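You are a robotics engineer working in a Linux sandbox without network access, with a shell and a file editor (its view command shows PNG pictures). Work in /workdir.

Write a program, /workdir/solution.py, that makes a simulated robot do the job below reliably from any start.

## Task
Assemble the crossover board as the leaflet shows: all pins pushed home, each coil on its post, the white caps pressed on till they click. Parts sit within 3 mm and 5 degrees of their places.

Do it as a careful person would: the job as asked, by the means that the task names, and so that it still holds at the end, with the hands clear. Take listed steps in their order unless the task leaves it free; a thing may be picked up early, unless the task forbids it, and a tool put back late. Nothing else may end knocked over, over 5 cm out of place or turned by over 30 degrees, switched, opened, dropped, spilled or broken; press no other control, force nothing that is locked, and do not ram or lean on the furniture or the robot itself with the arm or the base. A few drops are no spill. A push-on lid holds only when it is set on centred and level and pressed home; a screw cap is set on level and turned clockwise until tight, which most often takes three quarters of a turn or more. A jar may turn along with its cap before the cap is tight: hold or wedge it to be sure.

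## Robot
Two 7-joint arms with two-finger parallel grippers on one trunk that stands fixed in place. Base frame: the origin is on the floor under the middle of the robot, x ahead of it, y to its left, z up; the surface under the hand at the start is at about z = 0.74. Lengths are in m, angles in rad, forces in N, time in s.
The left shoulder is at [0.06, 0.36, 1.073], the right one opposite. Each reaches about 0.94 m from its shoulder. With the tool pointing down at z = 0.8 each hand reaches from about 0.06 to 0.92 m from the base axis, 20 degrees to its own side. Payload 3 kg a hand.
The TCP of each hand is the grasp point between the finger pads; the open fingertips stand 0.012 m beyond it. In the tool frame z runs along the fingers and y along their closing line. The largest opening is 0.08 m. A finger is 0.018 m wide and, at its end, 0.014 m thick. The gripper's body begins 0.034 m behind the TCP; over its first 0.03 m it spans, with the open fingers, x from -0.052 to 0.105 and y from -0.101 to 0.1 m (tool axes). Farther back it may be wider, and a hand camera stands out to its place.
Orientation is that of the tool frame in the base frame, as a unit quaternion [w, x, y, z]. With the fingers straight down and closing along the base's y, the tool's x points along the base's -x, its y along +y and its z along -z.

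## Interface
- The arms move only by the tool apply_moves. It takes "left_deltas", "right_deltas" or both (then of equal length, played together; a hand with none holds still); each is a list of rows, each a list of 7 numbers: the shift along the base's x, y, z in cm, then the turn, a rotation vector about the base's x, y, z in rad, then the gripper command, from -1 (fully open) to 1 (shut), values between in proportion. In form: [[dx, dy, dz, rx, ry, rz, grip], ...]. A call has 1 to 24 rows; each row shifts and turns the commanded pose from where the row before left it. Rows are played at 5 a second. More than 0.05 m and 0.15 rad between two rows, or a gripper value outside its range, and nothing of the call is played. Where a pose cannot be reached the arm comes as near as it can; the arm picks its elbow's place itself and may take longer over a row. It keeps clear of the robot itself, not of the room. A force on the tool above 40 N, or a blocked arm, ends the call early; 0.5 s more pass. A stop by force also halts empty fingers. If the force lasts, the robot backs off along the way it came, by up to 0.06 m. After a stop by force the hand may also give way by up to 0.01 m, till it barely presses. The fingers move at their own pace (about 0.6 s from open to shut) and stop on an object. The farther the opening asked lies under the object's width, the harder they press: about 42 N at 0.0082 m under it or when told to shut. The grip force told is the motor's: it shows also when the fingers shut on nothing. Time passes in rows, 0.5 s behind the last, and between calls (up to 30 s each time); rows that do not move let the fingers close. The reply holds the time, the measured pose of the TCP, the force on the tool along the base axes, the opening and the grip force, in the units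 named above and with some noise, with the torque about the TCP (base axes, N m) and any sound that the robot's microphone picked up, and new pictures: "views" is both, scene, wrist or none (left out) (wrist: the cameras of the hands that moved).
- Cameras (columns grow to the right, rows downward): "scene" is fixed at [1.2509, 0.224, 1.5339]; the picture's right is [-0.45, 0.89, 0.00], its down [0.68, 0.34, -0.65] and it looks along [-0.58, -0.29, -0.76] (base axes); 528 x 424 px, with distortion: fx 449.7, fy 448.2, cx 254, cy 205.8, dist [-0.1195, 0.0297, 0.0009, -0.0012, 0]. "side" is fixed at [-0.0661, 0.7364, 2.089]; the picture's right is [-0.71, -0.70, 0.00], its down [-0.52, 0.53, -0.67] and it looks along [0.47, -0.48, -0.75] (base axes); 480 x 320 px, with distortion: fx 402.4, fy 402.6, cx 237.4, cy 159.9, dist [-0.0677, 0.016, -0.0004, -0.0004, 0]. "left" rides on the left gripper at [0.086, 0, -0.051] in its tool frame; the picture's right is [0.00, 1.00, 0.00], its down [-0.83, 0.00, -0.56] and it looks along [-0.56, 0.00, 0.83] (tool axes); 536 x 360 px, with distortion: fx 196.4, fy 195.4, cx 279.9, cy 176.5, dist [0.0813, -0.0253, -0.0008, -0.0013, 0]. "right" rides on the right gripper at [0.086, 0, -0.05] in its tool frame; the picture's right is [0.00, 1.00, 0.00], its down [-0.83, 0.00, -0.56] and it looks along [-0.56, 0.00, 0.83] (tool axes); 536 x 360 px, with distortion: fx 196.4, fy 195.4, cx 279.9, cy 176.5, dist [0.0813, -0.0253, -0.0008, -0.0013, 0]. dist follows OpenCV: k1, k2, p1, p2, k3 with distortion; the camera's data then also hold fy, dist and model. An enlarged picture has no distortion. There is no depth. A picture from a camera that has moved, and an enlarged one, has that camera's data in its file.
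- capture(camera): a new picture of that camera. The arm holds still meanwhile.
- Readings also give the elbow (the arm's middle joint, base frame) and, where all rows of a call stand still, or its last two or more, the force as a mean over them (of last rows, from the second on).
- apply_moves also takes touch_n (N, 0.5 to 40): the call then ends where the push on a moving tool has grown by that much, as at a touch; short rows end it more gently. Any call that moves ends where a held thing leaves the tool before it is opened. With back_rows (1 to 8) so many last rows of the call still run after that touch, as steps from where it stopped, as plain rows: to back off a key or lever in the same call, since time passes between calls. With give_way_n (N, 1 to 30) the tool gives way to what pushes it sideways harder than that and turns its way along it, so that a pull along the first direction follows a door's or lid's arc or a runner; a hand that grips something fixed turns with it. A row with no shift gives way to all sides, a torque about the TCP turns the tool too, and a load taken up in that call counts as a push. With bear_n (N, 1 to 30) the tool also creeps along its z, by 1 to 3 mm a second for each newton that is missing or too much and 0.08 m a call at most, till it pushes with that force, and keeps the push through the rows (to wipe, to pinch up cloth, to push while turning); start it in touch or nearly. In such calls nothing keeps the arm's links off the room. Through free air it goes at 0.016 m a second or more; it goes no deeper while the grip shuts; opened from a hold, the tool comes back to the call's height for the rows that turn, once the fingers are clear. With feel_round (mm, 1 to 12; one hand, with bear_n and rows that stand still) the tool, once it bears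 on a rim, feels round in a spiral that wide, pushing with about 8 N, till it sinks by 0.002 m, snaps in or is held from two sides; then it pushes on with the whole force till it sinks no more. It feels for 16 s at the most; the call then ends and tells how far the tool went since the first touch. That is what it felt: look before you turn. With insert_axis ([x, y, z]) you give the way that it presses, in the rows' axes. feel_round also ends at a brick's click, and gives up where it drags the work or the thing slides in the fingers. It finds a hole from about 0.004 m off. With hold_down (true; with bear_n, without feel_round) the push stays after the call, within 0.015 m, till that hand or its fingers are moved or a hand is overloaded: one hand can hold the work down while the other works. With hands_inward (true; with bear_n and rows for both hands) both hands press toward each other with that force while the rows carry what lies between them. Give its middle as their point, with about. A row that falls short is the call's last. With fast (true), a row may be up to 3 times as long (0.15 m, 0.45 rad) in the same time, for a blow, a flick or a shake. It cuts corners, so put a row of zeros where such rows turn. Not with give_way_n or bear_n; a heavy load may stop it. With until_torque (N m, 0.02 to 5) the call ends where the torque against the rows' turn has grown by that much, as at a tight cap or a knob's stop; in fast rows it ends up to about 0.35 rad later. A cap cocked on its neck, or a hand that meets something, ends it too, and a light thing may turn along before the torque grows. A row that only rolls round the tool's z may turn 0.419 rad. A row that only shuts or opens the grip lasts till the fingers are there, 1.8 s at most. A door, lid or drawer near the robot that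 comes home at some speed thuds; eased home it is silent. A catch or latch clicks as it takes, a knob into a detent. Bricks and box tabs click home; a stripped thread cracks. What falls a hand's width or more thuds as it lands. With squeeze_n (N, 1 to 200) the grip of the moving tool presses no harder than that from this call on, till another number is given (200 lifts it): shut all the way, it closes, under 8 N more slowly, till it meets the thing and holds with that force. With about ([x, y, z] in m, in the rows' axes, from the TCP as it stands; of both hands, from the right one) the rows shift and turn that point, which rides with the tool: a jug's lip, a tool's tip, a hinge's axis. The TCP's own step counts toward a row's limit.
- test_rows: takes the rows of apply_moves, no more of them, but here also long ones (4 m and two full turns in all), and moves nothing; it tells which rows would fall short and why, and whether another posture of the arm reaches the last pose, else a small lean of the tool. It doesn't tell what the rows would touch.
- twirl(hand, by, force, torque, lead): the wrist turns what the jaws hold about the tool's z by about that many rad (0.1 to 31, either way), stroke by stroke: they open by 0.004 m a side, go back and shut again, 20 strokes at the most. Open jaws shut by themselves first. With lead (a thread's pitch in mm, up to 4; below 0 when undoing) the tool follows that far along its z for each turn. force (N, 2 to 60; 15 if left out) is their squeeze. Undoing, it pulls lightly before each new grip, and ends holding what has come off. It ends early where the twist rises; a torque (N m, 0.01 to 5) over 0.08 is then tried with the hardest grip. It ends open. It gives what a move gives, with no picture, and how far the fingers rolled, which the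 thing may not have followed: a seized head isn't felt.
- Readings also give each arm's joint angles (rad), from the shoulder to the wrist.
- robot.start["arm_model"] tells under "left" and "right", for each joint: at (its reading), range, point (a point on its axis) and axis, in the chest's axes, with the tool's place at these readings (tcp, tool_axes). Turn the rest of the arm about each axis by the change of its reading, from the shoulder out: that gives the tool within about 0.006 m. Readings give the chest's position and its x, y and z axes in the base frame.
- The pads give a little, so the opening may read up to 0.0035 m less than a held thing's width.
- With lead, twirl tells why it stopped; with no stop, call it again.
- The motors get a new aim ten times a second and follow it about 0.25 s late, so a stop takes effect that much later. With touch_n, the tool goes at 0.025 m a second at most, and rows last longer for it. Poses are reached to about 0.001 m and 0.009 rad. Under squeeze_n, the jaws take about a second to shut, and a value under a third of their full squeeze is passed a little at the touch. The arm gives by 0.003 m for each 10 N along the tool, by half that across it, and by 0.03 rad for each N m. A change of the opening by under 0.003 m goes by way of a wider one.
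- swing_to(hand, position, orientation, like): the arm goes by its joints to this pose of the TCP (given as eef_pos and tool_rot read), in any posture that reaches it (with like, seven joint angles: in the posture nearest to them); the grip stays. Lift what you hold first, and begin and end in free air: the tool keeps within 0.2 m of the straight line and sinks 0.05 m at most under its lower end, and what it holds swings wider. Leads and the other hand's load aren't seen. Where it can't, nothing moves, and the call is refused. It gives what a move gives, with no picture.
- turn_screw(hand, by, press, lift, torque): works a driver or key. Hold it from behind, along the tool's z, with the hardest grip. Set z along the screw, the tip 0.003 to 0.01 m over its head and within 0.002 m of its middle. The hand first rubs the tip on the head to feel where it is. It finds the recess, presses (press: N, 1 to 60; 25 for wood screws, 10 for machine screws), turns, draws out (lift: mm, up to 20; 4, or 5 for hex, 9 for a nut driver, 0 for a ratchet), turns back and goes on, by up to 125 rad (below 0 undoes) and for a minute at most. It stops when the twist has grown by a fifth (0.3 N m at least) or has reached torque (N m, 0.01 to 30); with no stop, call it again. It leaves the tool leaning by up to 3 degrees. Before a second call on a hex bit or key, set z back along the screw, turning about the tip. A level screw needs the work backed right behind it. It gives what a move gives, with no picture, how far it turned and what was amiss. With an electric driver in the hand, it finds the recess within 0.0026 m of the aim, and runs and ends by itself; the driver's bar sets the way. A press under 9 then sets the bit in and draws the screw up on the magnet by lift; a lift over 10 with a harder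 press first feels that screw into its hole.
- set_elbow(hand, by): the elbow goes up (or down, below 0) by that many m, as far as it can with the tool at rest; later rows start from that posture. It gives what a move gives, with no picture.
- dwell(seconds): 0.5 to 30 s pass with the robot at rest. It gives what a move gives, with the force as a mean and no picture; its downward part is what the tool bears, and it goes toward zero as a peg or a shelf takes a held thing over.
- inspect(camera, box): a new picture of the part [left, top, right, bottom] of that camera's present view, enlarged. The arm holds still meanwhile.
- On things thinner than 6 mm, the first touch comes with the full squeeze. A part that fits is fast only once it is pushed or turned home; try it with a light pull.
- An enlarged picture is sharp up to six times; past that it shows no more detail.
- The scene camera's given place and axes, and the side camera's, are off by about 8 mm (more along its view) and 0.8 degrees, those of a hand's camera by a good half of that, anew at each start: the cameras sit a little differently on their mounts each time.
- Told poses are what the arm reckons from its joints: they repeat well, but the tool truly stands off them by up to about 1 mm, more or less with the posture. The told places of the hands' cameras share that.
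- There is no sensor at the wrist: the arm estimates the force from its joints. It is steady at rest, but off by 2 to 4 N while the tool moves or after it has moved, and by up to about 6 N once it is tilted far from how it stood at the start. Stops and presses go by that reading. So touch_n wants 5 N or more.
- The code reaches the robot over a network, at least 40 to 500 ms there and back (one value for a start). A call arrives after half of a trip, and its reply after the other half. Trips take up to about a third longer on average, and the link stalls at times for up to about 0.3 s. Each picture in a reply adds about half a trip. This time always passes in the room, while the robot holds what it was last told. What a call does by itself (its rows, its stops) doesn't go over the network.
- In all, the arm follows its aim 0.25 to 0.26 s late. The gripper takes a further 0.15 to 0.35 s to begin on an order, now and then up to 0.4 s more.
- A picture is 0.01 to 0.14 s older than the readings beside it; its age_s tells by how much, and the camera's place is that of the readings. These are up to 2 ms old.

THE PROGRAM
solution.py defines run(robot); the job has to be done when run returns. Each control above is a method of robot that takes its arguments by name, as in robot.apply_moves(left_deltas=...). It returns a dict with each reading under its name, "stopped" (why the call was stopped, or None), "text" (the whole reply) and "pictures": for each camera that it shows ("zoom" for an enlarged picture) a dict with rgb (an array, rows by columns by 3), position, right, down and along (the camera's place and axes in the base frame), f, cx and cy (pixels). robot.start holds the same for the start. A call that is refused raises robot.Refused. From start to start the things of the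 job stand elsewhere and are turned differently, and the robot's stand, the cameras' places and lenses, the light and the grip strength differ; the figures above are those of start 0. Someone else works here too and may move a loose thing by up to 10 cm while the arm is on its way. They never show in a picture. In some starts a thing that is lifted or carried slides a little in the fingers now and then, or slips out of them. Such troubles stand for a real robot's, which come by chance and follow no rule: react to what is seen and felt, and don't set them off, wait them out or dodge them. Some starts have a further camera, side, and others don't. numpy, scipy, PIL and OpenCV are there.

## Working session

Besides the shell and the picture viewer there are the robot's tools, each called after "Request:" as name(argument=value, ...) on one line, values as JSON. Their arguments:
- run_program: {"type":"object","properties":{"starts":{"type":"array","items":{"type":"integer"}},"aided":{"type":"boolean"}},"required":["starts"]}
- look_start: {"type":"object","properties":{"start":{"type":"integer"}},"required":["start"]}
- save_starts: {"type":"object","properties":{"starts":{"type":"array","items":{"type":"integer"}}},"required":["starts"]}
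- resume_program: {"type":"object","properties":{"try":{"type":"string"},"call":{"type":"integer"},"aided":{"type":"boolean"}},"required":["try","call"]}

Start 0 reads:
time: 0.0
left_eef_pos: [0.5643, 0.2136, 1.0666]
left_tool_rot: [0.001, -0.002, 1.0, 0.0]
left_contact_force: [0.0, 0.0, 0.0]
left_moment: [0.0, 0.0, 0.0]
left_finger_gap: 0.0799
left_gripper_force: 0.0
left_joint angles: [0.197, -0.061, 0.084, 2.154, 0.005, 1.047, 0.283]
left_elbow: [0.1199, 0.3412, 1.393]
right_eef_pos: [0.5801, -0.3434, 1.0404]
right_tool_rot: [0.0, 0.0, 1.0, 0.0]
right_contact_force: [0.0, 0.0, 0.0]
right_moment: [0.0, 0.0, 0.0]
right_finger_gap: 0.0799
right_gripper_force: 0.0
right_joint angles: [0.04, -0.049, -0.009, 2.21, 0.0, 0.979, 0.033]
right_elbow: [0.1271, -0.358, 1.3929]
chest position: [0.0, 0.0001, 1.0731]
chest axes: [[1.0, 0.0004, 0.0], [-0.0004, 1.0, 0.0], [0.0, 0.0, 1.0]]
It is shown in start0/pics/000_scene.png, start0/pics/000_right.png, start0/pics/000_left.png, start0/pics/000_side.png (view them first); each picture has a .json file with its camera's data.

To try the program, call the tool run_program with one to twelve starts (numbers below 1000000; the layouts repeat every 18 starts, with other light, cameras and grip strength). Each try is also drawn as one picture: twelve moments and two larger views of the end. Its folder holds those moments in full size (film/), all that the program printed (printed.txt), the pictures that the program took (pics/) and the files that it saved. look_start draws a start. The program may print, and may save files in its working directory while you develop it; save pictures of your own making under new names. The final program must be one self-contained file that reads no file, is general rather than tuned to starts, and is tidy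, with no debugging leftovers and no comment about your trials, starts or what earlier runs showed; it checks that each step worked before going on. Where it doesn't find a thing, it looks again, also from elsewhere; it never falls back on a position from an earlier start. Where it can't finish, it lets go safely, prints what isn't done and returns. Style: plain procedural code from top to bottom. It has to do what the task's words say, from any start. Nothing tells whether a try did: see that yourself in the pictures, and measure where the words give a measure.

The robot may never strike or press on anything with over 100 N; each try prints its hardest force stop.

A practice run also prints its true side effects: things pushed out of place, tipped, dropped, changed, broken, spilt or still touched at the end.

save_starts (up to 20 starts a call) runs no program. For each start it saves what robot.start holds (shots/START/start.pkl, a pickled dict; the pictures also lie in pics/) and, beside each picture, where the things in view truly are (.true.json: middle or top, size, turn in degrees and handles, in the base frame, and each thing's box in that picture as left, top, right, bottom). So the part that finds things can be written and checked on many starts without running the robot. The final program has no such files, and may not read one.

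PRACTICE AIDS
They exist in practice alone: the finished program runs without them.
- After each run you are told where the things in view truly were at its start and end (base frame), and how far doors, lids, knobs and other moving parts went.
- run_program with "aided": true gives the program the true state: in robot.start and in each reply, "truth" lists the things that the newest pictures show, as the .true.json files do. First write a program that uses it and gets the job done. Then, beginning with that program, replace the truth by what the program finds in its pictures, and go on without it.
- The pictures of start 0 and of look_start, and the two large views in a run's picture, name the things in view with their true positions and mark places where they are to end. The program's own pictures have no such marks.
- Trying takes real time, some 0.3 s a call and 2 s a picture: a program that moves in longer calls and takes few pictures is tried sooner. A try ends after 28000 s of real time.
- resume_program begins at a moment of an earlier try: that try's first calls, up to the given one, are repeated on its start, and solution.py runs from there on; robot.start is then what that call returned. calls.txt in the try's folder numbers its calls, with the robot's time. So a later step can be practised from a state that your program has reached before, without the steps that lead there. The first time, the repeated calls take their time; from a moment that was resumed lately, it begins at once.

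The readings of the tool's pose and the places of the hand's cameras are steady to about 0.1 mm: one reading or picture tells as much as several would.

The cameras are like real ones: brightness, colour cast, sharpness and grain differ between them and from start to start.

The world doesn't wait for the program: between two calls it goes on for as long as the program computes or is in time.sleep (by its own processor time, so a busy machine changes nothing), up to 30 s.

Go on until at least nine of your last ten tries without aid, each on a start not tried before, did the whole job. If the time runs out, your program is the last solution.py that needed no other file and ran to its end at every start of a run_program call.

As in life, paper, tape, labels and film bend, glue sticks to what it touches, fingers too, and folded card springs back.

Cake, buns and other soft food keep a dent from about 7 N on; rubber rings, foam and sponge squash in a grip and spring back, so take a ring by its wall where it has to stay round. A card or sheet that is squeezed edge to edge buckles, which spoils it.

```bash
cd /workdir; ls -laR . | head -60; cat start0/pics/*.json; nproc; free -g; python3 -c "import cv2, scipy, numpy; print(cv2.__version__, scipy.__version__, numpy.__version__)"
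```

```text
.:
total 16
drwxr-xr-x  4 agent agent 4096 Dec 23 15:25 .
drwxr-xr-x 22 root  root  4096 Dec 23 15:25 ..
drwxr-xr-x  2 agent agent 4096 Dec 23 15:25 pics
drwxr-xr-x  3 agent agent 4096 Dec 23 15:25 start0

./pics:
total 8
drwxr-xr-x 2 agent agent 4096 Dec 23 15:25 .
drwxr-xr-x 4 agent agent 4096 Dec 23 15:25 ..

./start0:
total 12
drwxr-xr-x 3 agent agent 4096 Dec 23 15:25 .
drwxr-xr-x 4 agent agent 4096 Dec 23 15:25 ..
drwxr-xr-x 2 agent agent 4096 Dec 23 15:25 pics

./start0/pics:
total 1140
drwxr-xr-x 2 agent agent   4096 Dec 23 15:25 .
drwxr-xr-x 3 agent agent   4096 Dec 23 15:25 ..
-rw-r--r-- 1 agent agent    271 Jan  1  1970 000_left.json
-rw-r--r-- 1 agent agent 323392 Jan  1  1970 000_left.png
-rw-r--r-- 1 agent agent    277 Jan  1  1970 000_right.json
-rw-r--r-- 1 agent agent 261581 Jan  1  1970 000_right.png
-rw-r--r-- 1 agent agent    273 Jan  1  1970 000_scene.json
-rw-r--r-- 1 agent agent 304657 Jan  1  1970 000_scene.png
-rw-r--r-- 1 agent agent    278 Jan  1  1970 000_side.json
-rw-r--r-- 1 agent agent 248255 Jan  1  1970 000_side.png
{"position": [0.4781, 0.2142, 1.1172], "right": [-0.004, 1.0, -0.0], "down": [0.826, 0.0034, 0.5636], "along": [0.5636, 0.0023, -0.8261], "f": 196.4, "cx": 279.9, "cy": 176.5, "fy": 195.4, "dist": [0.0813, -0.0253, -0.0008, -0.0013, 0], "model": "radial", "age_s": 0.017}{"position": [0.4939, -0.3439, 1.0912], "right": [-0.0004, 1.0, -0.0001], "down": [0.8266, 0.0004, 0.5629], "along": [0.5629, 0.0001, -0.8266], "f": 196.4, "cx": 279.9, "cy": 176.5, "fy": 195.4, "dist": [0.0813, -0.0253, -0.0008, -0.0013, 0], "model": "radial", "age_s": 0.024}{"position": [1.2509, 0.224, 1.5339], "right": [-0.4487, 0.8937, 0.0], "down": [0.6799, 0.3414, -0.649], "along": [-0.58, -0.2912, -0.7608], "f": 449.7, "cx": 254.0, "cy": 205.8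, "fy": 448.2, "dist": [-0.1195, 0.0297, 0.0009, -0.0012, 0], "model": "radial", "age_s": 0.041}{"position": [-0.0661, 0.7364, 2.089], "right": [-0.7145, -0.6996, 0.0], "down": [-0.5215, 0.5326, -0.6666], "along": [0.4664, -0.4763, -0.7454], "f": 402.4, "cx": 237.4, "cy": 159.9, "fy": 402.6, "dist": [-0.0677, 0.016, -0.0004, -0.0004, 0], "model": "radial", "age_s": 0.029}2
               total        used        free      shared  buff/cache   available
Mem:               3           0           3           0           0           3
Swap:              0           0           0
4.12.0 1.16.1 2.3.5
```

View /workdir/start0/pics/000_scene.png

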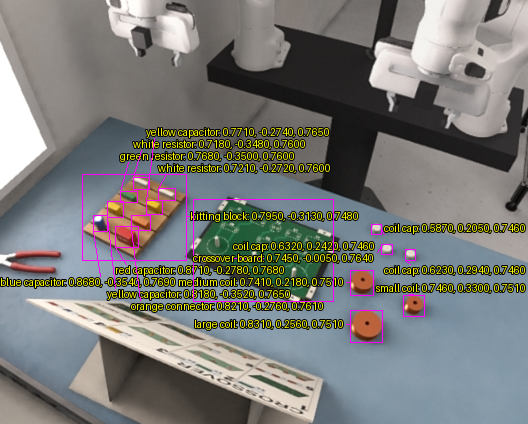

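View /workdir/start0/pics/000_right.png

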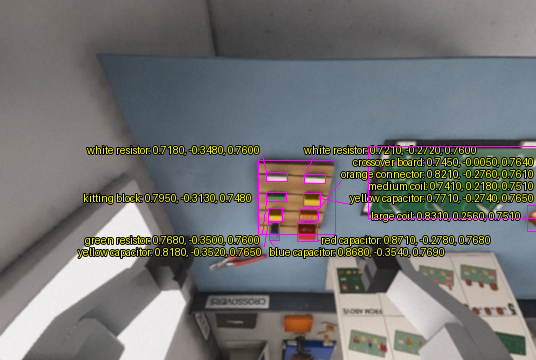

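View /workdir/start0/pics/000_left.png

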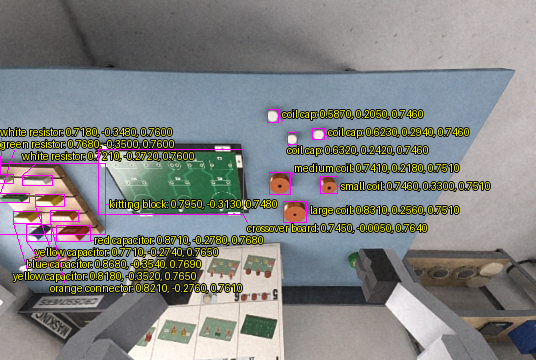

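View /workdir/start0/pics/000_side.png

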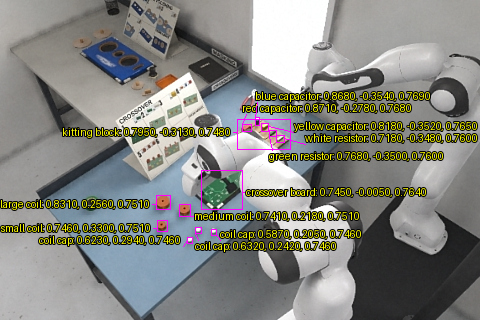

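Request:
save_starts(starts=[0,1,2,3,4,5,6,7,8,9,10,11,12,13,14,15,16,17])

```text
shots/0: start.pkl, pics/000_scene.true.json, pics/000_right.true.json, pics/000_left.true.json, pics/000_side.true.json
shots/1: start.pkl, pics/000_scene.true.json, pics/000_right.true.json, pics/000_left.true.json, pics/000_side.true.json
shots/2: start.pkl, pics/000_scene.true.json, pics/000_right.true.json, pics/000_left.true.json, pics/000_side.true.json
shots/3: start.pkl, pics/000_scene.true.json, pics/000_right.true.json, pics/000_left.true.json, pics/000_side.true.json
shots/4: start.pkl, pics/000_scene.true.json, pics/000_right.true.json, pics/000_left.true.json, pics/000_side.true.json
shots/5: start.pkl, pics/000_scene.true.json, pics/000_right.true.json, pics/000_left.true.json, pics/000_side.true.json
shots/6: start.pkl, pics/000_scene.true.json, pics/000_right.true.json, pics/000_left.true.json, pics/000_side.true.json
shots/7: start.pkl, pics/000_scene.true.json, pics/000_right.true.json, pics/000_left.true.json, pics/000_side.true.json
shots/8: start.pkl, pics/000_scene.true.json, pics/000_right.true.json, pics/000_left.true.json, pics/000_side.true.json
shots/9: start.pkl, pics/000_scene.true.json, pics/000_right.true.json, pics/000_left.true.json, pics/000_side.true.json
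shots/10: start.pkl, pics/000_scene.true.json, pics/000_right.true.json, pics/000_left.true.json, pics/000_side.true.json
shots/11: start.pkl, pics/000_scene.true.json, pics/000_right.true.json, pics/000_left.true.json, pics/000_side.true.json
shots/12: start.pkl, pics/000_scene.true.json, pics/000_right.true.json, pics/000_left.true.json, pics/000_side.true.json
shots/13: start.pkl, pics/000_scene.true.json, pics/000_right.true.json, pics/000_left.true.json, pics/000_side.true.json
shots/14: start.pkl, pics/000_scene.true.json, pics/000_right.true.json, pics/000_left.true.json, pics/000_side.true.json
shots/15: start.pkl, pics/000_scene.true.json, pics/000_right.true.json, pics/000_left.true.json, pics/000_side.true.json
shots/16: start.pkl, pics/000_scene.true.json, pics/000_right.true.json, pics/000_left.true.json, pics/000_side.true.json
shots/17: start.pkl, pics/000_scene.true.json, pics/000_right.true.json, pics/000_left.true.json, pics/000_side.true.json
```

```bash
cd /workdir; ls -R shots | head -40; cat shots/0/pics/*scene.true.json
```

```text
shots:
0
1
10
11
12
13
14
15
16
17
2
3
4
5
6
7
8
9

shots/0:
pics
start.pkl

shots/0/pics:
000_left.json
000_left.png
000_left.true.json
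000_right.json
000_right.png
000_right.true.json
000_scene.json
000_scene.png
000_scene.true.json
000_side.json
000_side.png
000_side.true.json

shots/1:
pics
{"time_s": 0.0, "things": [{"name": "large coil", "centre": [0.831, 0.256, 0.751], "size": [0.056, 0.056, 0.022], "yaw": -77.0, "tilt": 0, "foot_top_z": [0.74, 0.762], "box": [350, 310, 382, 342]}, {"name": "small coil", "centre": [0.746, 0.33, 0.751], "size": [0.034, 0.034, 0.022], "yaw": -83.0, "tilt": 0, "foot_top_z": [0.74, 0.762], "box": [403, 295, 424, 316]}, {"name": "medium coil", "centre": [0.741, 0.218, 0.751], "size": [0.045, 0.045, 0.022], "yaw": -68.0, "tilt": 0, "foot_top_z": [0.74, 0.762], "box": [350, 270, 373, 295]}, {"name": "white resistor", "centre": [0.721, -0.272, 0.76], "size": [0.04, 0.011, 0.023], "yaw": -92.0, "tilt": 0, "foot_top_z": [0.749, 0.772], "box": [158, 188, 175, 200]}, {"name": "green resistor", "centre": [0.768, -0.35, 0.76], "size": [0.04, 0.011, 0.023], "yaw": -92.0, "tilt": 0, "foot_top_z": [0.749, 0.772], "box": [120, 191, 137, 202]}, {"name": "white resistor", "centre": [0.718, -0.348, 0.76], "size": [0.04, 0.011, 0.023], "yaw": -92.0, "tilt": 0, "foot_top_z": [0.749, 0.772], "box": [133, 177, 149, 189]}, {"name": "red capacitor", "centre": [0.871, -0.278, 0.768], "size": [0.042, 0.022, 0.039], "yaw": -92.0, "tilt": 0, "foot_top_z": [0.749, 0.788], "box": [115, 226, 138, 247]}, {"name": "yellow capacitor", "centre": [0.771, -0.274, 0.765], "size": [0.031, 0.015, 0.032], "yaw": -92.0, "tilt": 0, "foot_top_z": [0.749, 0.781], "box": [146, 200, 162, 214]}, {"name": "blue capacitor", "centre": [0.868, -0.354, 0.769], "size": [0.022, 0.022, 0.041], "yaw": -92.0, "tilt": 0, "foot_top_z": [0.749, 0.79], "box": [93, 215, 107, 231]}, {"name": "yellow capacitor", "centre": [0.818, -0.352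, 0.765], "size": [0.031, 0.015, 0.032], "yaw": -92.0, "tilt": 0, "foot_top_z": [0.749, 0.781], "box": [107, 201, 123, 217]}, {"name": "orange connector", "centre": [0.821, -0.276, 0.761], "size": [0.04, 0.015, 0.025], "yaw": -92.0, "tilt": 0, "foot_top_z": [0.749, 0.774], "box": [131, 215, 150, 230]}, {"name": "coil cap", "centre": [0.587, 0.205, 0.746], "size": [0.02, 0.02, 0.013], "yaw": -94.0, "tilt": 0, "foot_top_z": [0.74, 0.753], "box": [371, 224, 381, 234]}, {"name": "coil cap", "centre": [0.632, 0.242, 0.746], "size": [0.02, 0.02, 0.013], "yaw": -91.0, "tilt": 0, "foot_top_z": [0.74, 0.753], "box": [381, 244, 392, 254]}, {"name": "coil cap", "centre": [0.623, 0.294, 0.746], "size": [0.02, 0.02, 0.013], "yaw": -69.0, "tilt": 0, "foot_top_z": [0.74, 0.753], "box": [405, 249, 415, 260]}, {"name": "kitting block", "centre": [0.795, -0.313, 0.748], "size": [0.15, 0.2, 0.016], "yaw": -92.0, "tilt": 0, "foot_top_z": [0.74, 0.756], "box": [82, 174, 186, 260]}, {"name": "crossover board", "centre": [0.745, -0.005, 0.764], "size": [0.26, 0.17, 0.04], "yaw": -90.0, "tilt": 0, "foot_top_z": [0.744, 0.784], "box": [193, 199, 333, 301]}]}
```

```bash
cd /workdir; python3 -c "
import json,glob,pickle
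import numpy as np
for s in range(18):
    d={}
    for f in glob.glob(f'shots/{s}/pics/*.true.json'):
        for t in json.load(open(f))['things']:
            d[(t['name'],tuple(t['centre']))]=t
    print('start',s)
    for k in sorted(d): 
        t=d[k]; print('   ',t['name'],t['centre'],t['size'],t['yaw'],t['foot_top_z'], {a:b for a,b in t.items() if a not in ('name','centre','size','yaw','foot_top_z','box','tilt')})
" | head -150
python3 -c "
import pickle
d=pickle.load(open('/workdir/shots/0/start.pkl','rb'))
for k,v in d.items():
    if k!='pictures': print(k,repr(v))
print({k:{a:(b.shape if hasattr(b,'shape') and a=='rgb' else b) for a,b in v.items()} for k,v in d['pictures'].items()})
"
python3 -c "
from PIL import Image
W=Image.new('RGB',(528*3,424*3))
for s in range(9):
    W.paste(Image.open(f'/workdir/shots/{s}/pics/000_scene.png').resize((528,424)),((s%3)*528,(s//3)*424))
W.save('/workdir/pics/m0.png')
W=Image.new('RGB',(528*3,424*3))
for s in range(9):
    W.paste(Image.open(f'/workdir/shots/{s+9}/pics/000_scene.png').resize((528,424)),((s%3)*528,(s//3)*424))
W.save('/workdir/pics/m1.png')
"
```

```text
start 0
    blue capacitor [0.868, -0.354, 0.769] [0.022, 0.022, 0.041] -92.0 [0.749, 0.79] {}
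    coil cap [0.587, 0.205, 0.746] [0.02, 0.02, 0.013] -94.0 [0.74, 0.753] {}
    coil cap [0.623, 0.294, 0.746] [0.02, 0.02, 0.013] -69.0 [0.74, 0.753] {}
    coil cap [0.632, 0.242, 0.746] [0.02, 0.02, 0.013] -91.0 [0.74, 0.753] {}
    crossover board [0.745, -0.005, 0.764] [0.26, 0.17, 0.04] -90.0 [0.744, 0.784] {}
    green resistor [0.768, -0.35, 0.76] [0.04, 0.011, 0.023] -92.0 [0.749, 0.772] {}
    kitting block [0.795, -0.313, 0.748] [0.15, 0.2, 0.016] -92.0 [0.74, 0.756] {}
    large coil [0.831, 0.256, 0.751] [0.056, 0.056, 0.022] -77.0 [0.74, 0.762] {}
    medium coil [0.741, 0.218, 0.751] [0.045, 0.045, 0.022] -68.0 [0.74, 0.762] {}
    orange connector [0.821, -0.276, 0.761] [0.04, 0.015, 0.025] -92.0 [0.749, 0.774] {}
    red capacitor [0.871, -0.278, 0.768] [0.042, 0.022, 0.039] -92.0 [0.749, 0.788] {}
    small coil [0.746, 0.33, 0.751] [0.034, 0.034, 0.022] -83.0 [0.74, 0.762] {}
    white resistor [0.718, -0.348, 0.76] [0.04, 0.011, 0.023] -92.0 [0.749, 0.772] {}
    white resistor [0.721, -0.272, 0.76] [0.04, 0.011, 0.023] -92.0 [0.749, 0.772] {}
    yellow capacitor [0.771, -0.274, 0.765] [0.031, 0.015, 0.032] -92.0 [0.749, 0.781] {}
    yellow capacitor [0.818, -0.352, 0.765] [0.031, 0.015, 0.032] -92.0 [0.749, 0.781] {}
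start 1
    blue capacitor [0.804, -0.329, 0.769] [0.022, 0.022, 0.041] -82.0 [0.749, 0.79] {}
    coil cap [0.596, 0.212, 0.746] [0.02, 0.02, 0.013] -88.0 [0.74, 0.753] {}
    coil cap [0.599, 0.123, 0.746] [0.02, 0.02, 0.013] -68.0 [0.74, 0.753] {}
    coil cap [0.751, 0.327, 0.746] [0.02, 0.02, 0.013] -71.0 [0.74, 0.753] {}
    crossover board [0.745, -0.005, 0.764] [0.26, 0.17, 0.04] -90.0 [0.744, 0.784] {}
    green resistor [0.705, -0.343, 0.76] [0.04, 0.011, 0.023] -82.0 [0.749, 0.772] {}
    kitting block [0.724, -0.302, 0.748] [0.15, 0.2, 0.016] -82.0 [0.74, 0.756] {}
    large coil [0.88, 0.195, 0.751] [0.056, 0.056, 0.022] -99.0 [0.74, 0.762] {}
    medium coil [0.744, 0.221, 0.751] [0.045, 0.045, 0.022] -120.0 [0.74, 0.762] {}
    orange connector [0.743, -0.261, 0.761] [0.04, 0.015, 0.025] -82.0 [0.749, 0.774] {}
    red capacitor [0.793, -0.253, 0.768] [0.042, 0.022, 0.039] -82.0 [0.749, 0.788] {}
    small coil [0.837, 0.28, 0.751] [0.034, 0.034, 0.022] -68.0 [0.74, 0.762] {}
    white resistor [0.644, -0.275, 0.76] [0.04, 0.011, 0.023] -82.0 [0.749, 0.772] {}
    white resistor [0.655, -0.35, 0.76] [0.04, 0.011, 0.023] -82.0 [0.749, 0.772] {}
    yellow capacitor [0.694, -0.268, 0.765] [0.031, 0.015, 0.032] -82.0 [0.749, 0.781] {}
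    yellow capacitor [0.754, -0.336, 0.765] [0.031, 0.015, 0.032] -82.0 [0.749, 0.781] {}
start 2
    blue capacitor [0.727, -0.369, 0.769] [0.022, 0.022, 0.041] -112.0 [0.749, 0.79] {}
    coil cap [0.557, 0.204, 0.746] [0.02, 0.02, 0.013] -98.0 [0.74, 0.753] {}
    coil cap [0.61, 0.228, 0.746] [0.02, 0.02, 0.013] -111.0 [0.74, 0.753] {}
    coil cap [0.658, 0.216, 0.746] [0.02, 0.02, 0.013] -124.0 [0.74, 0.753] {}
    crossover board [0.745, -0.005, 0.764] [0.26, 0.17, 0.04] -90.0 [0.744, 0.784] {}
    green resistor [0.635, -0.332, 0.76] [0.04, 0.011, 0.023] -112.0 [0.749, 0.772] {}
    kitting block [0.672, -0.306, 0.748] [0.15, 0.2, 0.016] -112.0 [0.74, 0.756] {}
    large coil [0.837, 0.192, 0.751] [0.056, 0.056, 0.022] -92.0 [0.74, 0.762] {}
    medium coil [0.716, 0.201, 0.751] [0.045, 0.045, 0.022] -81.0 [0.74, 0.762] {}
    orange connector [0.709, -0.28, 0.761] [0.04, 0.015, 0.025] -112.0 [0.749, 0.774] {}
    red capacitor [0.756, -0.299, 0.768] [0.042, 0.022, 0.039] -112.0 [0.749, 0.788] {}
    small coil [0.789, 0.291, 0.751] [0.034, 0.034, 0.022] -83.0 [0.74, 0.762] {}
    white resistor [0.588, -0.313, 0.76] [0.04, 0.011, 0.023] -112.0 [0.749, 0.772] {}
    white resistor [0.617, -0.242, 0.76] [0.04, 0.011, 0.023] -112.0 [0.749, 0.772] {}
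    yellow capacitor [0.663, -0.261, 0.765] [0.031, 0.015, 0.032] -112.0 [0.749, 0.781] {}
    yellow capacitor [0.681, -0.35, 0.765] [0.031, 0.015, 0.032] -112.0 [0.749, 0.781] {}
start 3
    blue capacitor [0.725, -0.37, 0.769] [0.022, 0.022, 0.041] -127.0 [0.749, 0.79] {}
    coil cap [0.582, 0.249, 0.746] [0.02, 0.02, 0.013] -109.0 [0.74, 0.753] {}
    coil cap [0.634, 0.273, 0.746] [0.02, 0.02, 0.013] -83.0 [0.74, 0.753] {}
    coil cap [0.724, 0.247, 0.746] [0.02, 0.02, 0.013] -61.0 [0.74, 0.753] {}
    crossover board [0.745, -0.005, 0.764] [0.26, 0.17, 0.04] -90.0 [0.744, 0.784] {}
    green resistor [0.646, -0.309, 0.76] [0.04, 0.011, 0.023] -127.0 [0.749, 0.772] {}
    kitting block [0.689, -0.294, 0.748] [0.15, 0.2, 0.016] -127.0 [0.74, 0.756] {}
    large coil [0.812, 0.211, 0.751] [0.056, 0.056, 0.022] -79.0 [0.74, 0.762] {}
    medium coil [0.602, 0.15, 0.751] [0.045, 0.045, 0.022] -108.0 [0.74, 0.762] {}
    orange connector [0.731, -0.279, 0.761] [0.04, 0.015, 0.025] -127.0 [0.749, 0.774] {}
    red capacitor [0.771, -0.309, 0.768] [0.042, 0.022, 0.039] -127.0 [0.749, 0.788] {}
    small coil [0.707, 0.192, 0.751] [0.034, 0.034, 0.022] -54.0 [0.74, 0.762] {}
    white resistor [0.606, -0.279, 0.76] [0.04, 0.011, 0.023] -127.0 [0.749, 0.772] {}
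    white resistor [0.652, -0.219, 0.76] [0.04, 0.011, 0.023] -127.0 [0.749, 0.772] {}
    yellow capacitor [0.686, -0.34, 0.765] [0.031, 0.015, 0.032] -127.0 [0.749, 0.781] {}
    yellow capacitor [0.692, -0.249, 0.765] [0.031, 0.015, 0.032] -127.0 [0.749, 0.781] {}
start 4
    blue capacitor [0.851, -0.316, 0.769] [0.022, 0.022, 0.041] -74.0 [0.749, 0.79] {}
    coil cap [0.674, 0.252, 0.746] [0.02, 0.02, 0.013] -60.0 [0.74, 0.753] {}
    coil cap [0.691, 0.19, 0.746] [0.02, 0.02, 0.013] -60.0 [0.74, 0.753] {}
    coil cap [0.743, 0.246, 0.746] [0.02, 0.02, 0.013] -53.0 [0.74, 0.753] {}
    crossover board [0.745, -0.005, 0.764] [0.26, 0.17, 0.04] -90.0 [0.744, 0.784] {}
    green resistor [0.755, -0.344, 0.76] [0.04, 0.011, 0.023] -74.0 [0.749, 0.772] {}
    kitting block [0.769, -0.3, 0.748] [0.15, 0.2, 0.016] -74.0 [0.74, 0.756] {}
    large coil [0.824, 0.218, 0.751] [0.056, 0.056, 0.022] -118.0 [0.74, 0.762] {}
    medium coil [0.59, 0.119, 0.751] [0.045, 0.045, 0.022] -120.0 [0.74, 0.762] {}
    orange connector [0.782, -0.257, 0.761] [0.04, 0.015, 0.025] -74.0 [0.749, 0.774] {}
    red capacitor [0.83, -0.243, 0.768] [0.042, 0.022, 0.039] -74.0 [0.749, 0.788] {}
    small coil [0.804, 0.323, 0.751] [0.034, 0.034, 0.022] -80.0 [0.74, 0.762] {}
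    white resistor [0.686, -0.284, 0.76] [0.04, 0.011, 0.023] -74.0 [0.749, 0.772] {}
    white resistor [0.707, -0.357, 0.76] [0.04, 0.011, 0.023] -74.0 [0.749, 0.772] {}
    yellow capacitor [0.734, -0.271, 0.765] [0.031, 0.015, 0.032] -74.0 [0.749, 0.781] {}
    yellow capacitor [0.803, -0.33, 0.765] [0.031, 0.015, 0.032] -74.0 [0.749, 0.781] {}
start 5
    blue capacitor [0.884, -0.316, 0.769] [0.022, 0.022, 0.041] -79.0 [0.749, 0.79] {}
    coil cap [0.591, 0.147, 0.746] [0.02, 0.02, 0.013] -97.0 [0.74, 0.753] {}
    coil cap [0.678, 0.364, 0.746] [0.02, 0.02, 0.013] -113.0 [0.74, 0.753] {}
    coil cap [0.746, 0.287, 0.746] [0.02, 0.02, 0.013] -117.0 [0.74, 0.753] {}
    crossover board [0.745, -0.005, 0.764] [0.26, 0.17, 0.04] -90.0 [0.744, 0.784] {}
    green resistor [0.786, -0.336, 0.76] [0.04, 0.011, 0.023] -79.0 [0.749, 0.772] {}
    large coil [0.823, 0.217, 0.751] [0.056, 0.056, 0.022] -122.0 [0.74, 0.762] {}
    medium coil [0.696, 0.201, 0.751] [0.045, 0.045, 0.022] -79.0 [0.74, 0.762] {}
    orange connector [0.82, -0.251, 0.761] [0.04, 0.015, 0.025] -79.0 [0.749, 0.774] {}
    red capacitor [0.869, -0.241, 0.768] [0.042, 0.022, 0.039] -79.0 [0.749, 0.788] {}
    small coil [0.771, 0.35, 0.751] [0.034, 0.034, 0.022] -54.0 [0.74, 0.762] {}
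    white resistor [0.722, -0.271, 0.76] [0.04, 0.011, 0.023] -79.0 [0.749, 0.772] {}
    white resistor [0.737, -0.345, 0.76] [0.04, 0.011, 0.023] -79.0 [0.749, 0.772] {}
    yellow capacitor [0.771, -0.261, 0.765] [0.031, 0.015, 0.032] -79.0 [0.749, 0.781] {}
    yellow capacitor [0.835, -0.326, 0.765] [0.031, 0.015, 0.032] -79.0 [0.749, 0.781] {}
start 6
    blue capacitor [0.729, -0.324, 0.769] [0.022, 0.022, 0.041] -96.0 [0.749, 0.79] {}
    coil cap [0.607, 0.083, 0.746] [0.02, 0.02, 0.013] -93.0 [0.74, 0.753] {}
    coil cap [0.682, 0.3, 0.746] [0.02, 0.02, 0.013] -96.0 [0.74, 0.753] {}
    coil cap [0.769, 0.303, 0.746] [0.02, 0.02, 0.013] -117.0 [0.74, 0.753] {}
    crossover board [0.745, -0.005, 0.764] [0.26, 0.17, 0.04] -90.0 [0.744, 0.784] {}
    green resistor [0.629, -0.314, 0.76] [0.04, 0.011, 0.023] -96.0 [0.749, 0.772] {}
    kitting block [0.658, -0.279, 0.748] [0.15, 0.2, 0.016] -96.0 [0.74, 0.756] {}
    large coil [0.877, 0.2, 0.751] [0.056, 0.056, 0.022] -65.0 [0.74, 0.762] {}
    medium coil [0.696, 0.185, 0.751] [0.045, 0.045, 0.022] -107.0 [0.74, 0.762] {}
    orange connector [0.686, -0.243, 0.761] [0.04, 0.015, 0.025] -96.0 [0.749, 0.774] {}
    red capacitor [0.736, -0.248, 0.768] [0.042, 0.022, 0.039] -96.0 [0.749, 0.788] {}
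    small coil [0.581, 0.182, 0.751] [0.034, 0.034, 0.022] -90.0 [0.74, 0.762] {}
    white resistor [0.579, -0.309, 0.76] [0.04, 0.011, 0.023] -96.0 [0.749, 0.772] {}
    white resistor [0.587, -0.234, 0.76] [0.04, 0.011, 0.023] -96.0 [0.749, 0.772] {}
    yellow capacitor [0.637, -0.238, 0.765] [0.031, 0.015, 0.032] -96.0 [0.749, 0.781] {}
    yellow capacitor [0.679, -0.319, 0.765] [0.031, 0.015, 0.032] -96.0 [0.749, 0.781] {}
start 7
    blue capacitor [0.878, -0.289, 0.769] [0.022, 0.022, 0.041] -67.0 [0.749, 0.79] {}
    coil cap [0.591, 0.09, 0.746] [0.02, 0.02, 0.013] -86.0 [0.74, 0.753] {}
    coil cap [0.624, 0.237, 0.746] [0.02, 0.02, 0.013] -79.0 [0.74, 0.753] {}
    coil cap [0.75, 0.177, 0.746] [0.02, 0.02, 0.013] -64.0 [0.74, 0.753] {}
    crossover board [0.745, -0.005, 0.764] [0.26, 0.17, 0.04] -90.0 [0.744, 0.784] {}
    green resistor [0.786, -0.328, 0.76] [0.04, 0.011, 0.023] -67.0 [0.749, 0.772] {}
    kitting block [0.794, -0.283, 0.748] [0.15, 0.2, 0.016] -67.0 [0.74, 0.756] {}
    large coil [0.853, 0.192, 0.751] [0.056, 0.056, 0.022] -104.0 [0.74, 0.762] {}
    medium coil [0.685, 0.216, 0.751] [0.045, 0.045, 0.022] -93.0 [0.74, 0.762] {}
    orange connector [0.802, -0.238, 0.761] [0.04, 0.015, 0.025] -67.0 [0.749, 0.774] {}
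    red capacitor [0.848, -0.219, 0.768] [0.042, 0.022, 0.039] -67.0 [0.749, 0.788] {}
    small coil [0.773, 0.322, 0.751] [0.034, 0.034, 0.022] -86.0 [0.74, 0.762] {}
    white resistor [0.71, -0.277, 0.76] [0.04, 0.011, 0.023] -67.0 [0.749, 0.772] {}
    white resistor [0.74, -0.347, 0.76] [0.04, 0.011, 0.023] -67.0 [0.749, 0.772] {}
    yellow capacitor [0.756, -0.258, 0.765] [0.031, 0.015, 0.032] -67.0 [0.749, 0.781] {}
    yellow capacitor [0.832, -0.308, 0.765] [0.031, 0.015, 0.032] -67.0 [0.749, 0.781] {}
start 8
    blue capacitor [0.768, -0.329, 0.769] [0.022, 0.022, 0.041] -95.0 [0.749, 0.79] {}
    coil cap [0.598, 0.138, 0.746] [0.02, 0.02, 0.013] -90.0 [0.74, 0.753] {}
    coil cap [0.631, 0.186, 0.746] [0.02, 0.02, 0.013] -77.0 [0.74, 0.753] {}
    coil cap [0.639, 0.233, 0.746] [0.02, 0.02, 0.013] -98.0 [0.74, 0.753] {}
    crossover board [0.745, -0.005, 0.764] [0.26, 0.17, 0.04] -90.0 [0.744, 0.784] {}
    green resistor [0.668, -0.321, 0.76] [0.04, 0.011, 0.023] -95.0 [0.749, 0.772] {}
    kitting block [0.696, -0.285, 0.748] [0.15, 0.2, 0.016] -95.0 [0.74, 0.756] {}
    large coil [0.857, 0.233, 0.751] [0.056, 0.056, 0.022] -99.0 [0.74, 0.762] {}
    medium coil [0.739, 0.23, 0.751] [0.045, 0.045, 0.022] -98.0 [0.74, 0.762] {}
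    orange connector [0.725, -0.249, 0.761] [0.04, 0.015, 0.025] -95.0 [0.749, 0.774] {}
    red capacitor [0.774, -0.254, 0.768] [0.042, 0.022, 0.039] -95.0 [0.749, 0.788] {}
    small coil [0.709, 0.315, 0.751] [0.034, 0.034, 0.022] -92.0 [0.74, 0.762] {}
    white resistor [0.618, -0.316, 0.76] [0.04, 0.011, 0.023] -95.0 [0.749, 0.772] {}
    white resistor [0.625, -0.241, 0.76] [0.04, 0.011, 0.023] -95.0 [0.749, 0.772] {}
stopped None
text 'time: 0.0\nleft_eef_pos: [0.5643, 0.2136, 1.0666]\nleft_tool_rot: [0.001, -0.002, 1.0, 0.0]\nleft_contact_force: [0.0, 0.0, 0.0]\nleft_moment: [0.0, 0.0, 0.0]\nleft_finger_gap: 0.0799\nleft_gripper_force: 0.0\nleft_joint angles: [0.197, -0.061, 0.084, 2.154, 0.005, 1.047, 0.283]\nleft_elbow: [0.1199, 0.3412, 1.393]\nright_eef_pos: [0.5801, -0.3434, 1.0404]\nright_tool_rot: [0.0, 0.0, 1.0, 0.0]\nright_contact_force: [0.0, 0.0, 0.0]\nright_moment: [0.0, 0.0, 0.0]\nright_finger_gap: 0.0799\nright_gripper_force: 0.0\nright_joint angles: [0.04, -0.049, -0.009, 2.21, 0.0, 0.979, 0.033]\nright_elbow: [0.1271, -0.358, 1.3929]\nchest position: [0.0, 0.0001, 1.0731]\nchest axes: [[1.0, 0.0004, 0.0], [-0.0004, 1.0, 0.0], [0.0, 0.0, 1.0]]'
time 0.0
left_eef_pos [0.5643, 0.2136, 1.0666]
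left_tool_rot [0.001, -0.002, 1.0, 0.0]
left_contact_force [0.0, 0.0, 0.0]
left_moment [0.0, 0.0, 0.0]
left_finger_gap 0.0799
left_gripper_force 0.0
left_joint angles [0.197, -0.061, 0.084, 2.154, 0.005, 1.047, 0.283]
left_elbow [0.1199, 0.3412, 1.393]
right_eef_pos [0.5801, -0.3434, 1.0404]
right_tool_rot [0.0, 0.0, 1.0, 0.0]
right_contact_force [0.0, 0.0, 0.0]
right_moment [0.0, 0.0, 0.0]
right_finger_gap 0.0799
right_gripper_force 0.0
right_joint angles [0.04, -0.049, -0.009, 2.21, 0.0, 0.979, 0.033]
right_elbow [0.1271, -0.358, 1.3929]
chest position [0.0, 0.0001, 1.0731]
chest axes [[1.0, 0.0004, 0.0], [-0.0004, 1.0, 0.0], [0.0, 0.0, 1.0]]
arm_model {'left': {'at': [0.19809, -0.06196, 0.08378, 2.15461, 0.00506, 1.04737, 0.28187], 'range': [[-2.86234, 2.86234], [-1.72788, 1.72788], [-2.86234, 2.86234], [0.10472, 3.03687], [-2.86234, 2.86234], [-0.57596, 3.12414], [-3.64774, 2.07694]], 'point': [[0.06, 0.36, 0.0], [0.06, 0.36, 0.0], [0.0408, 0.3638, 0.3154], [0.1199, 0.3409, 0.3205], [0.4793, 0.2375, 0.2005], [0.4793, 0.2375, 0.2005], [0.5641, 0.2133, 0.0936]], 'axis': [[0.0, 0.0, -1.0], [0.1968, 0.9804, 0.0], [0.0607, -0.0122, -0.9981], [0.278, 0.9606, 0.0052], [-0.8334, 0.2385, 0.4986], [0.2756, 0.9613, 0.0008], [-0.0015, -0.0003, 1.0]], 'slides': [False, False, False, False, False, False, False], 'tcp': [0.5642, 0.2134, -0.0064], 'tool_axes': [[-1.0, -0.0027, -0.0015], [-0.0027, 1.0, 0.0003], [0.0015, 0.0003, -1.0]]}, 'right': {'at': [0.04067, -0.04817, -0.00925, 2.20941, -0.00035, 0.97948, 0.03281], 'range': [[-2.86234, 2.86234], [-1.72788, 1.72788], [-2.86234, 2.86234], [0.10472, 3.03687], [-2.86234, 2.86234], [-0.57596, 3.12414], [-3.64774, 2.07694]], 'point': [[0.06, -0.36, 0.0], [0.06, -0.36, 0.0], [0.0448, -0.3606, 0.3156], [0.1271, -0.358, 0.3196], [0.4919,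 -0.3465, 0.1743], [0.4919, -0.3465, 0.1743], [0.5799, -0.3437, 0.0674]], 'axis': [[0.0, 0.0, 1.0], [-0.0407, 0.9992, 0.0], [-0.0481, -0.002, 0.9988], [-0.0315, 0.9995, 0.0004], [0.8302, 0.0264, -0.5568], [-0.0317, 0.9995, 0.0001], [0.0008, 0.0002, -1.0]], 'slides': [False, False, False, False, False, False, False], 'tcp': [0.58, -0.3436, -0.0326], 'tool_axes': [[-1.0, 0.0011, -0.0008], [0.0011, 1.0, 0.0002], [0.0008, 0.0002, -1.0]]}}
{'scene': {'position': array([1.2509, 0.224 , 1.5339]), 'right': array([-0.4487,  0.8937,  0.    ]), 'down': array([ 0.6799,  0.3414, -0.649 ]), 'along': array([-0.58  , -0.2912, -0.7608]), 'f': 449.7, 'cx': 254.0, 'cy': 205.8, 'fy': 448.2, 'dist': array([-0.1195,  0.0297,  0.0009, -0.0012,  0.    ]), 'model': 'radial', 'age_s': 0.041, 'rgb': (424, 528, 3)}, 'right': {'position': array([ 0.4939, -0.3439,  1.0912]), 'right': array([-4.e-04,  1.e+00, -1.e-04]), 'down': array([8.266e-01, 4.000e-04, 5.629e-01]), 'along': array([ 5.629e-01,  1.000e-04, -8.266e-01]), 'f': 196.4, 'cx': 279.9, 'cy': 176.5, 'fy': 195.4, 'dist': array([ 0.0813, -0.0253, -0.0008, -0.0013,  0.    ]), 'model': 'radial', 'age_s': 0.024, 'rgb': (360, 536, 3)}, 'left': {'position': array([0.4781, 0.2142, 1.1172]), 'right': array([-0.004,  1.   , -0.   ]), 'down': array([0.826 , 0.0034, 0.5636]), 'along': array([ 0.5636,  0.0023, -0.8261]), 'f': 196.4, 'cx': 279.9, 'cy': 176.5, 'fy': 195.4, 'dist': array([ 0.0813, -0.0253, -0.0008, -0.0013,  0.    ]), 'model': 'radial', 'age_s': 0.017, 'rgb': (360, 536, 3)}, 'side': {'position': array([-0.0661,  0.7364,  2.089 ]), 'right': array([-0.7145, -0.6996,  0.    ]), 'down': array([-0.5215,  0.5326, -0.6666]), 'along': array([ 0.4664, -0.4763, -0.7454]), 'f': 402.4, 'cx': 237.4, 'cy': 159.9, 'fy': 402.6, 'dist': array([-0.0677,  0.016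 , -0.0004, -0.0004,  0.    ]), 'model': 'radial', 'age_s': 0.029, 'rgb': (320, 480, 3)}}Exception ignored on flushing sys.stdout:
BrokenPipeError: [Errno 32] Broken pipe
```

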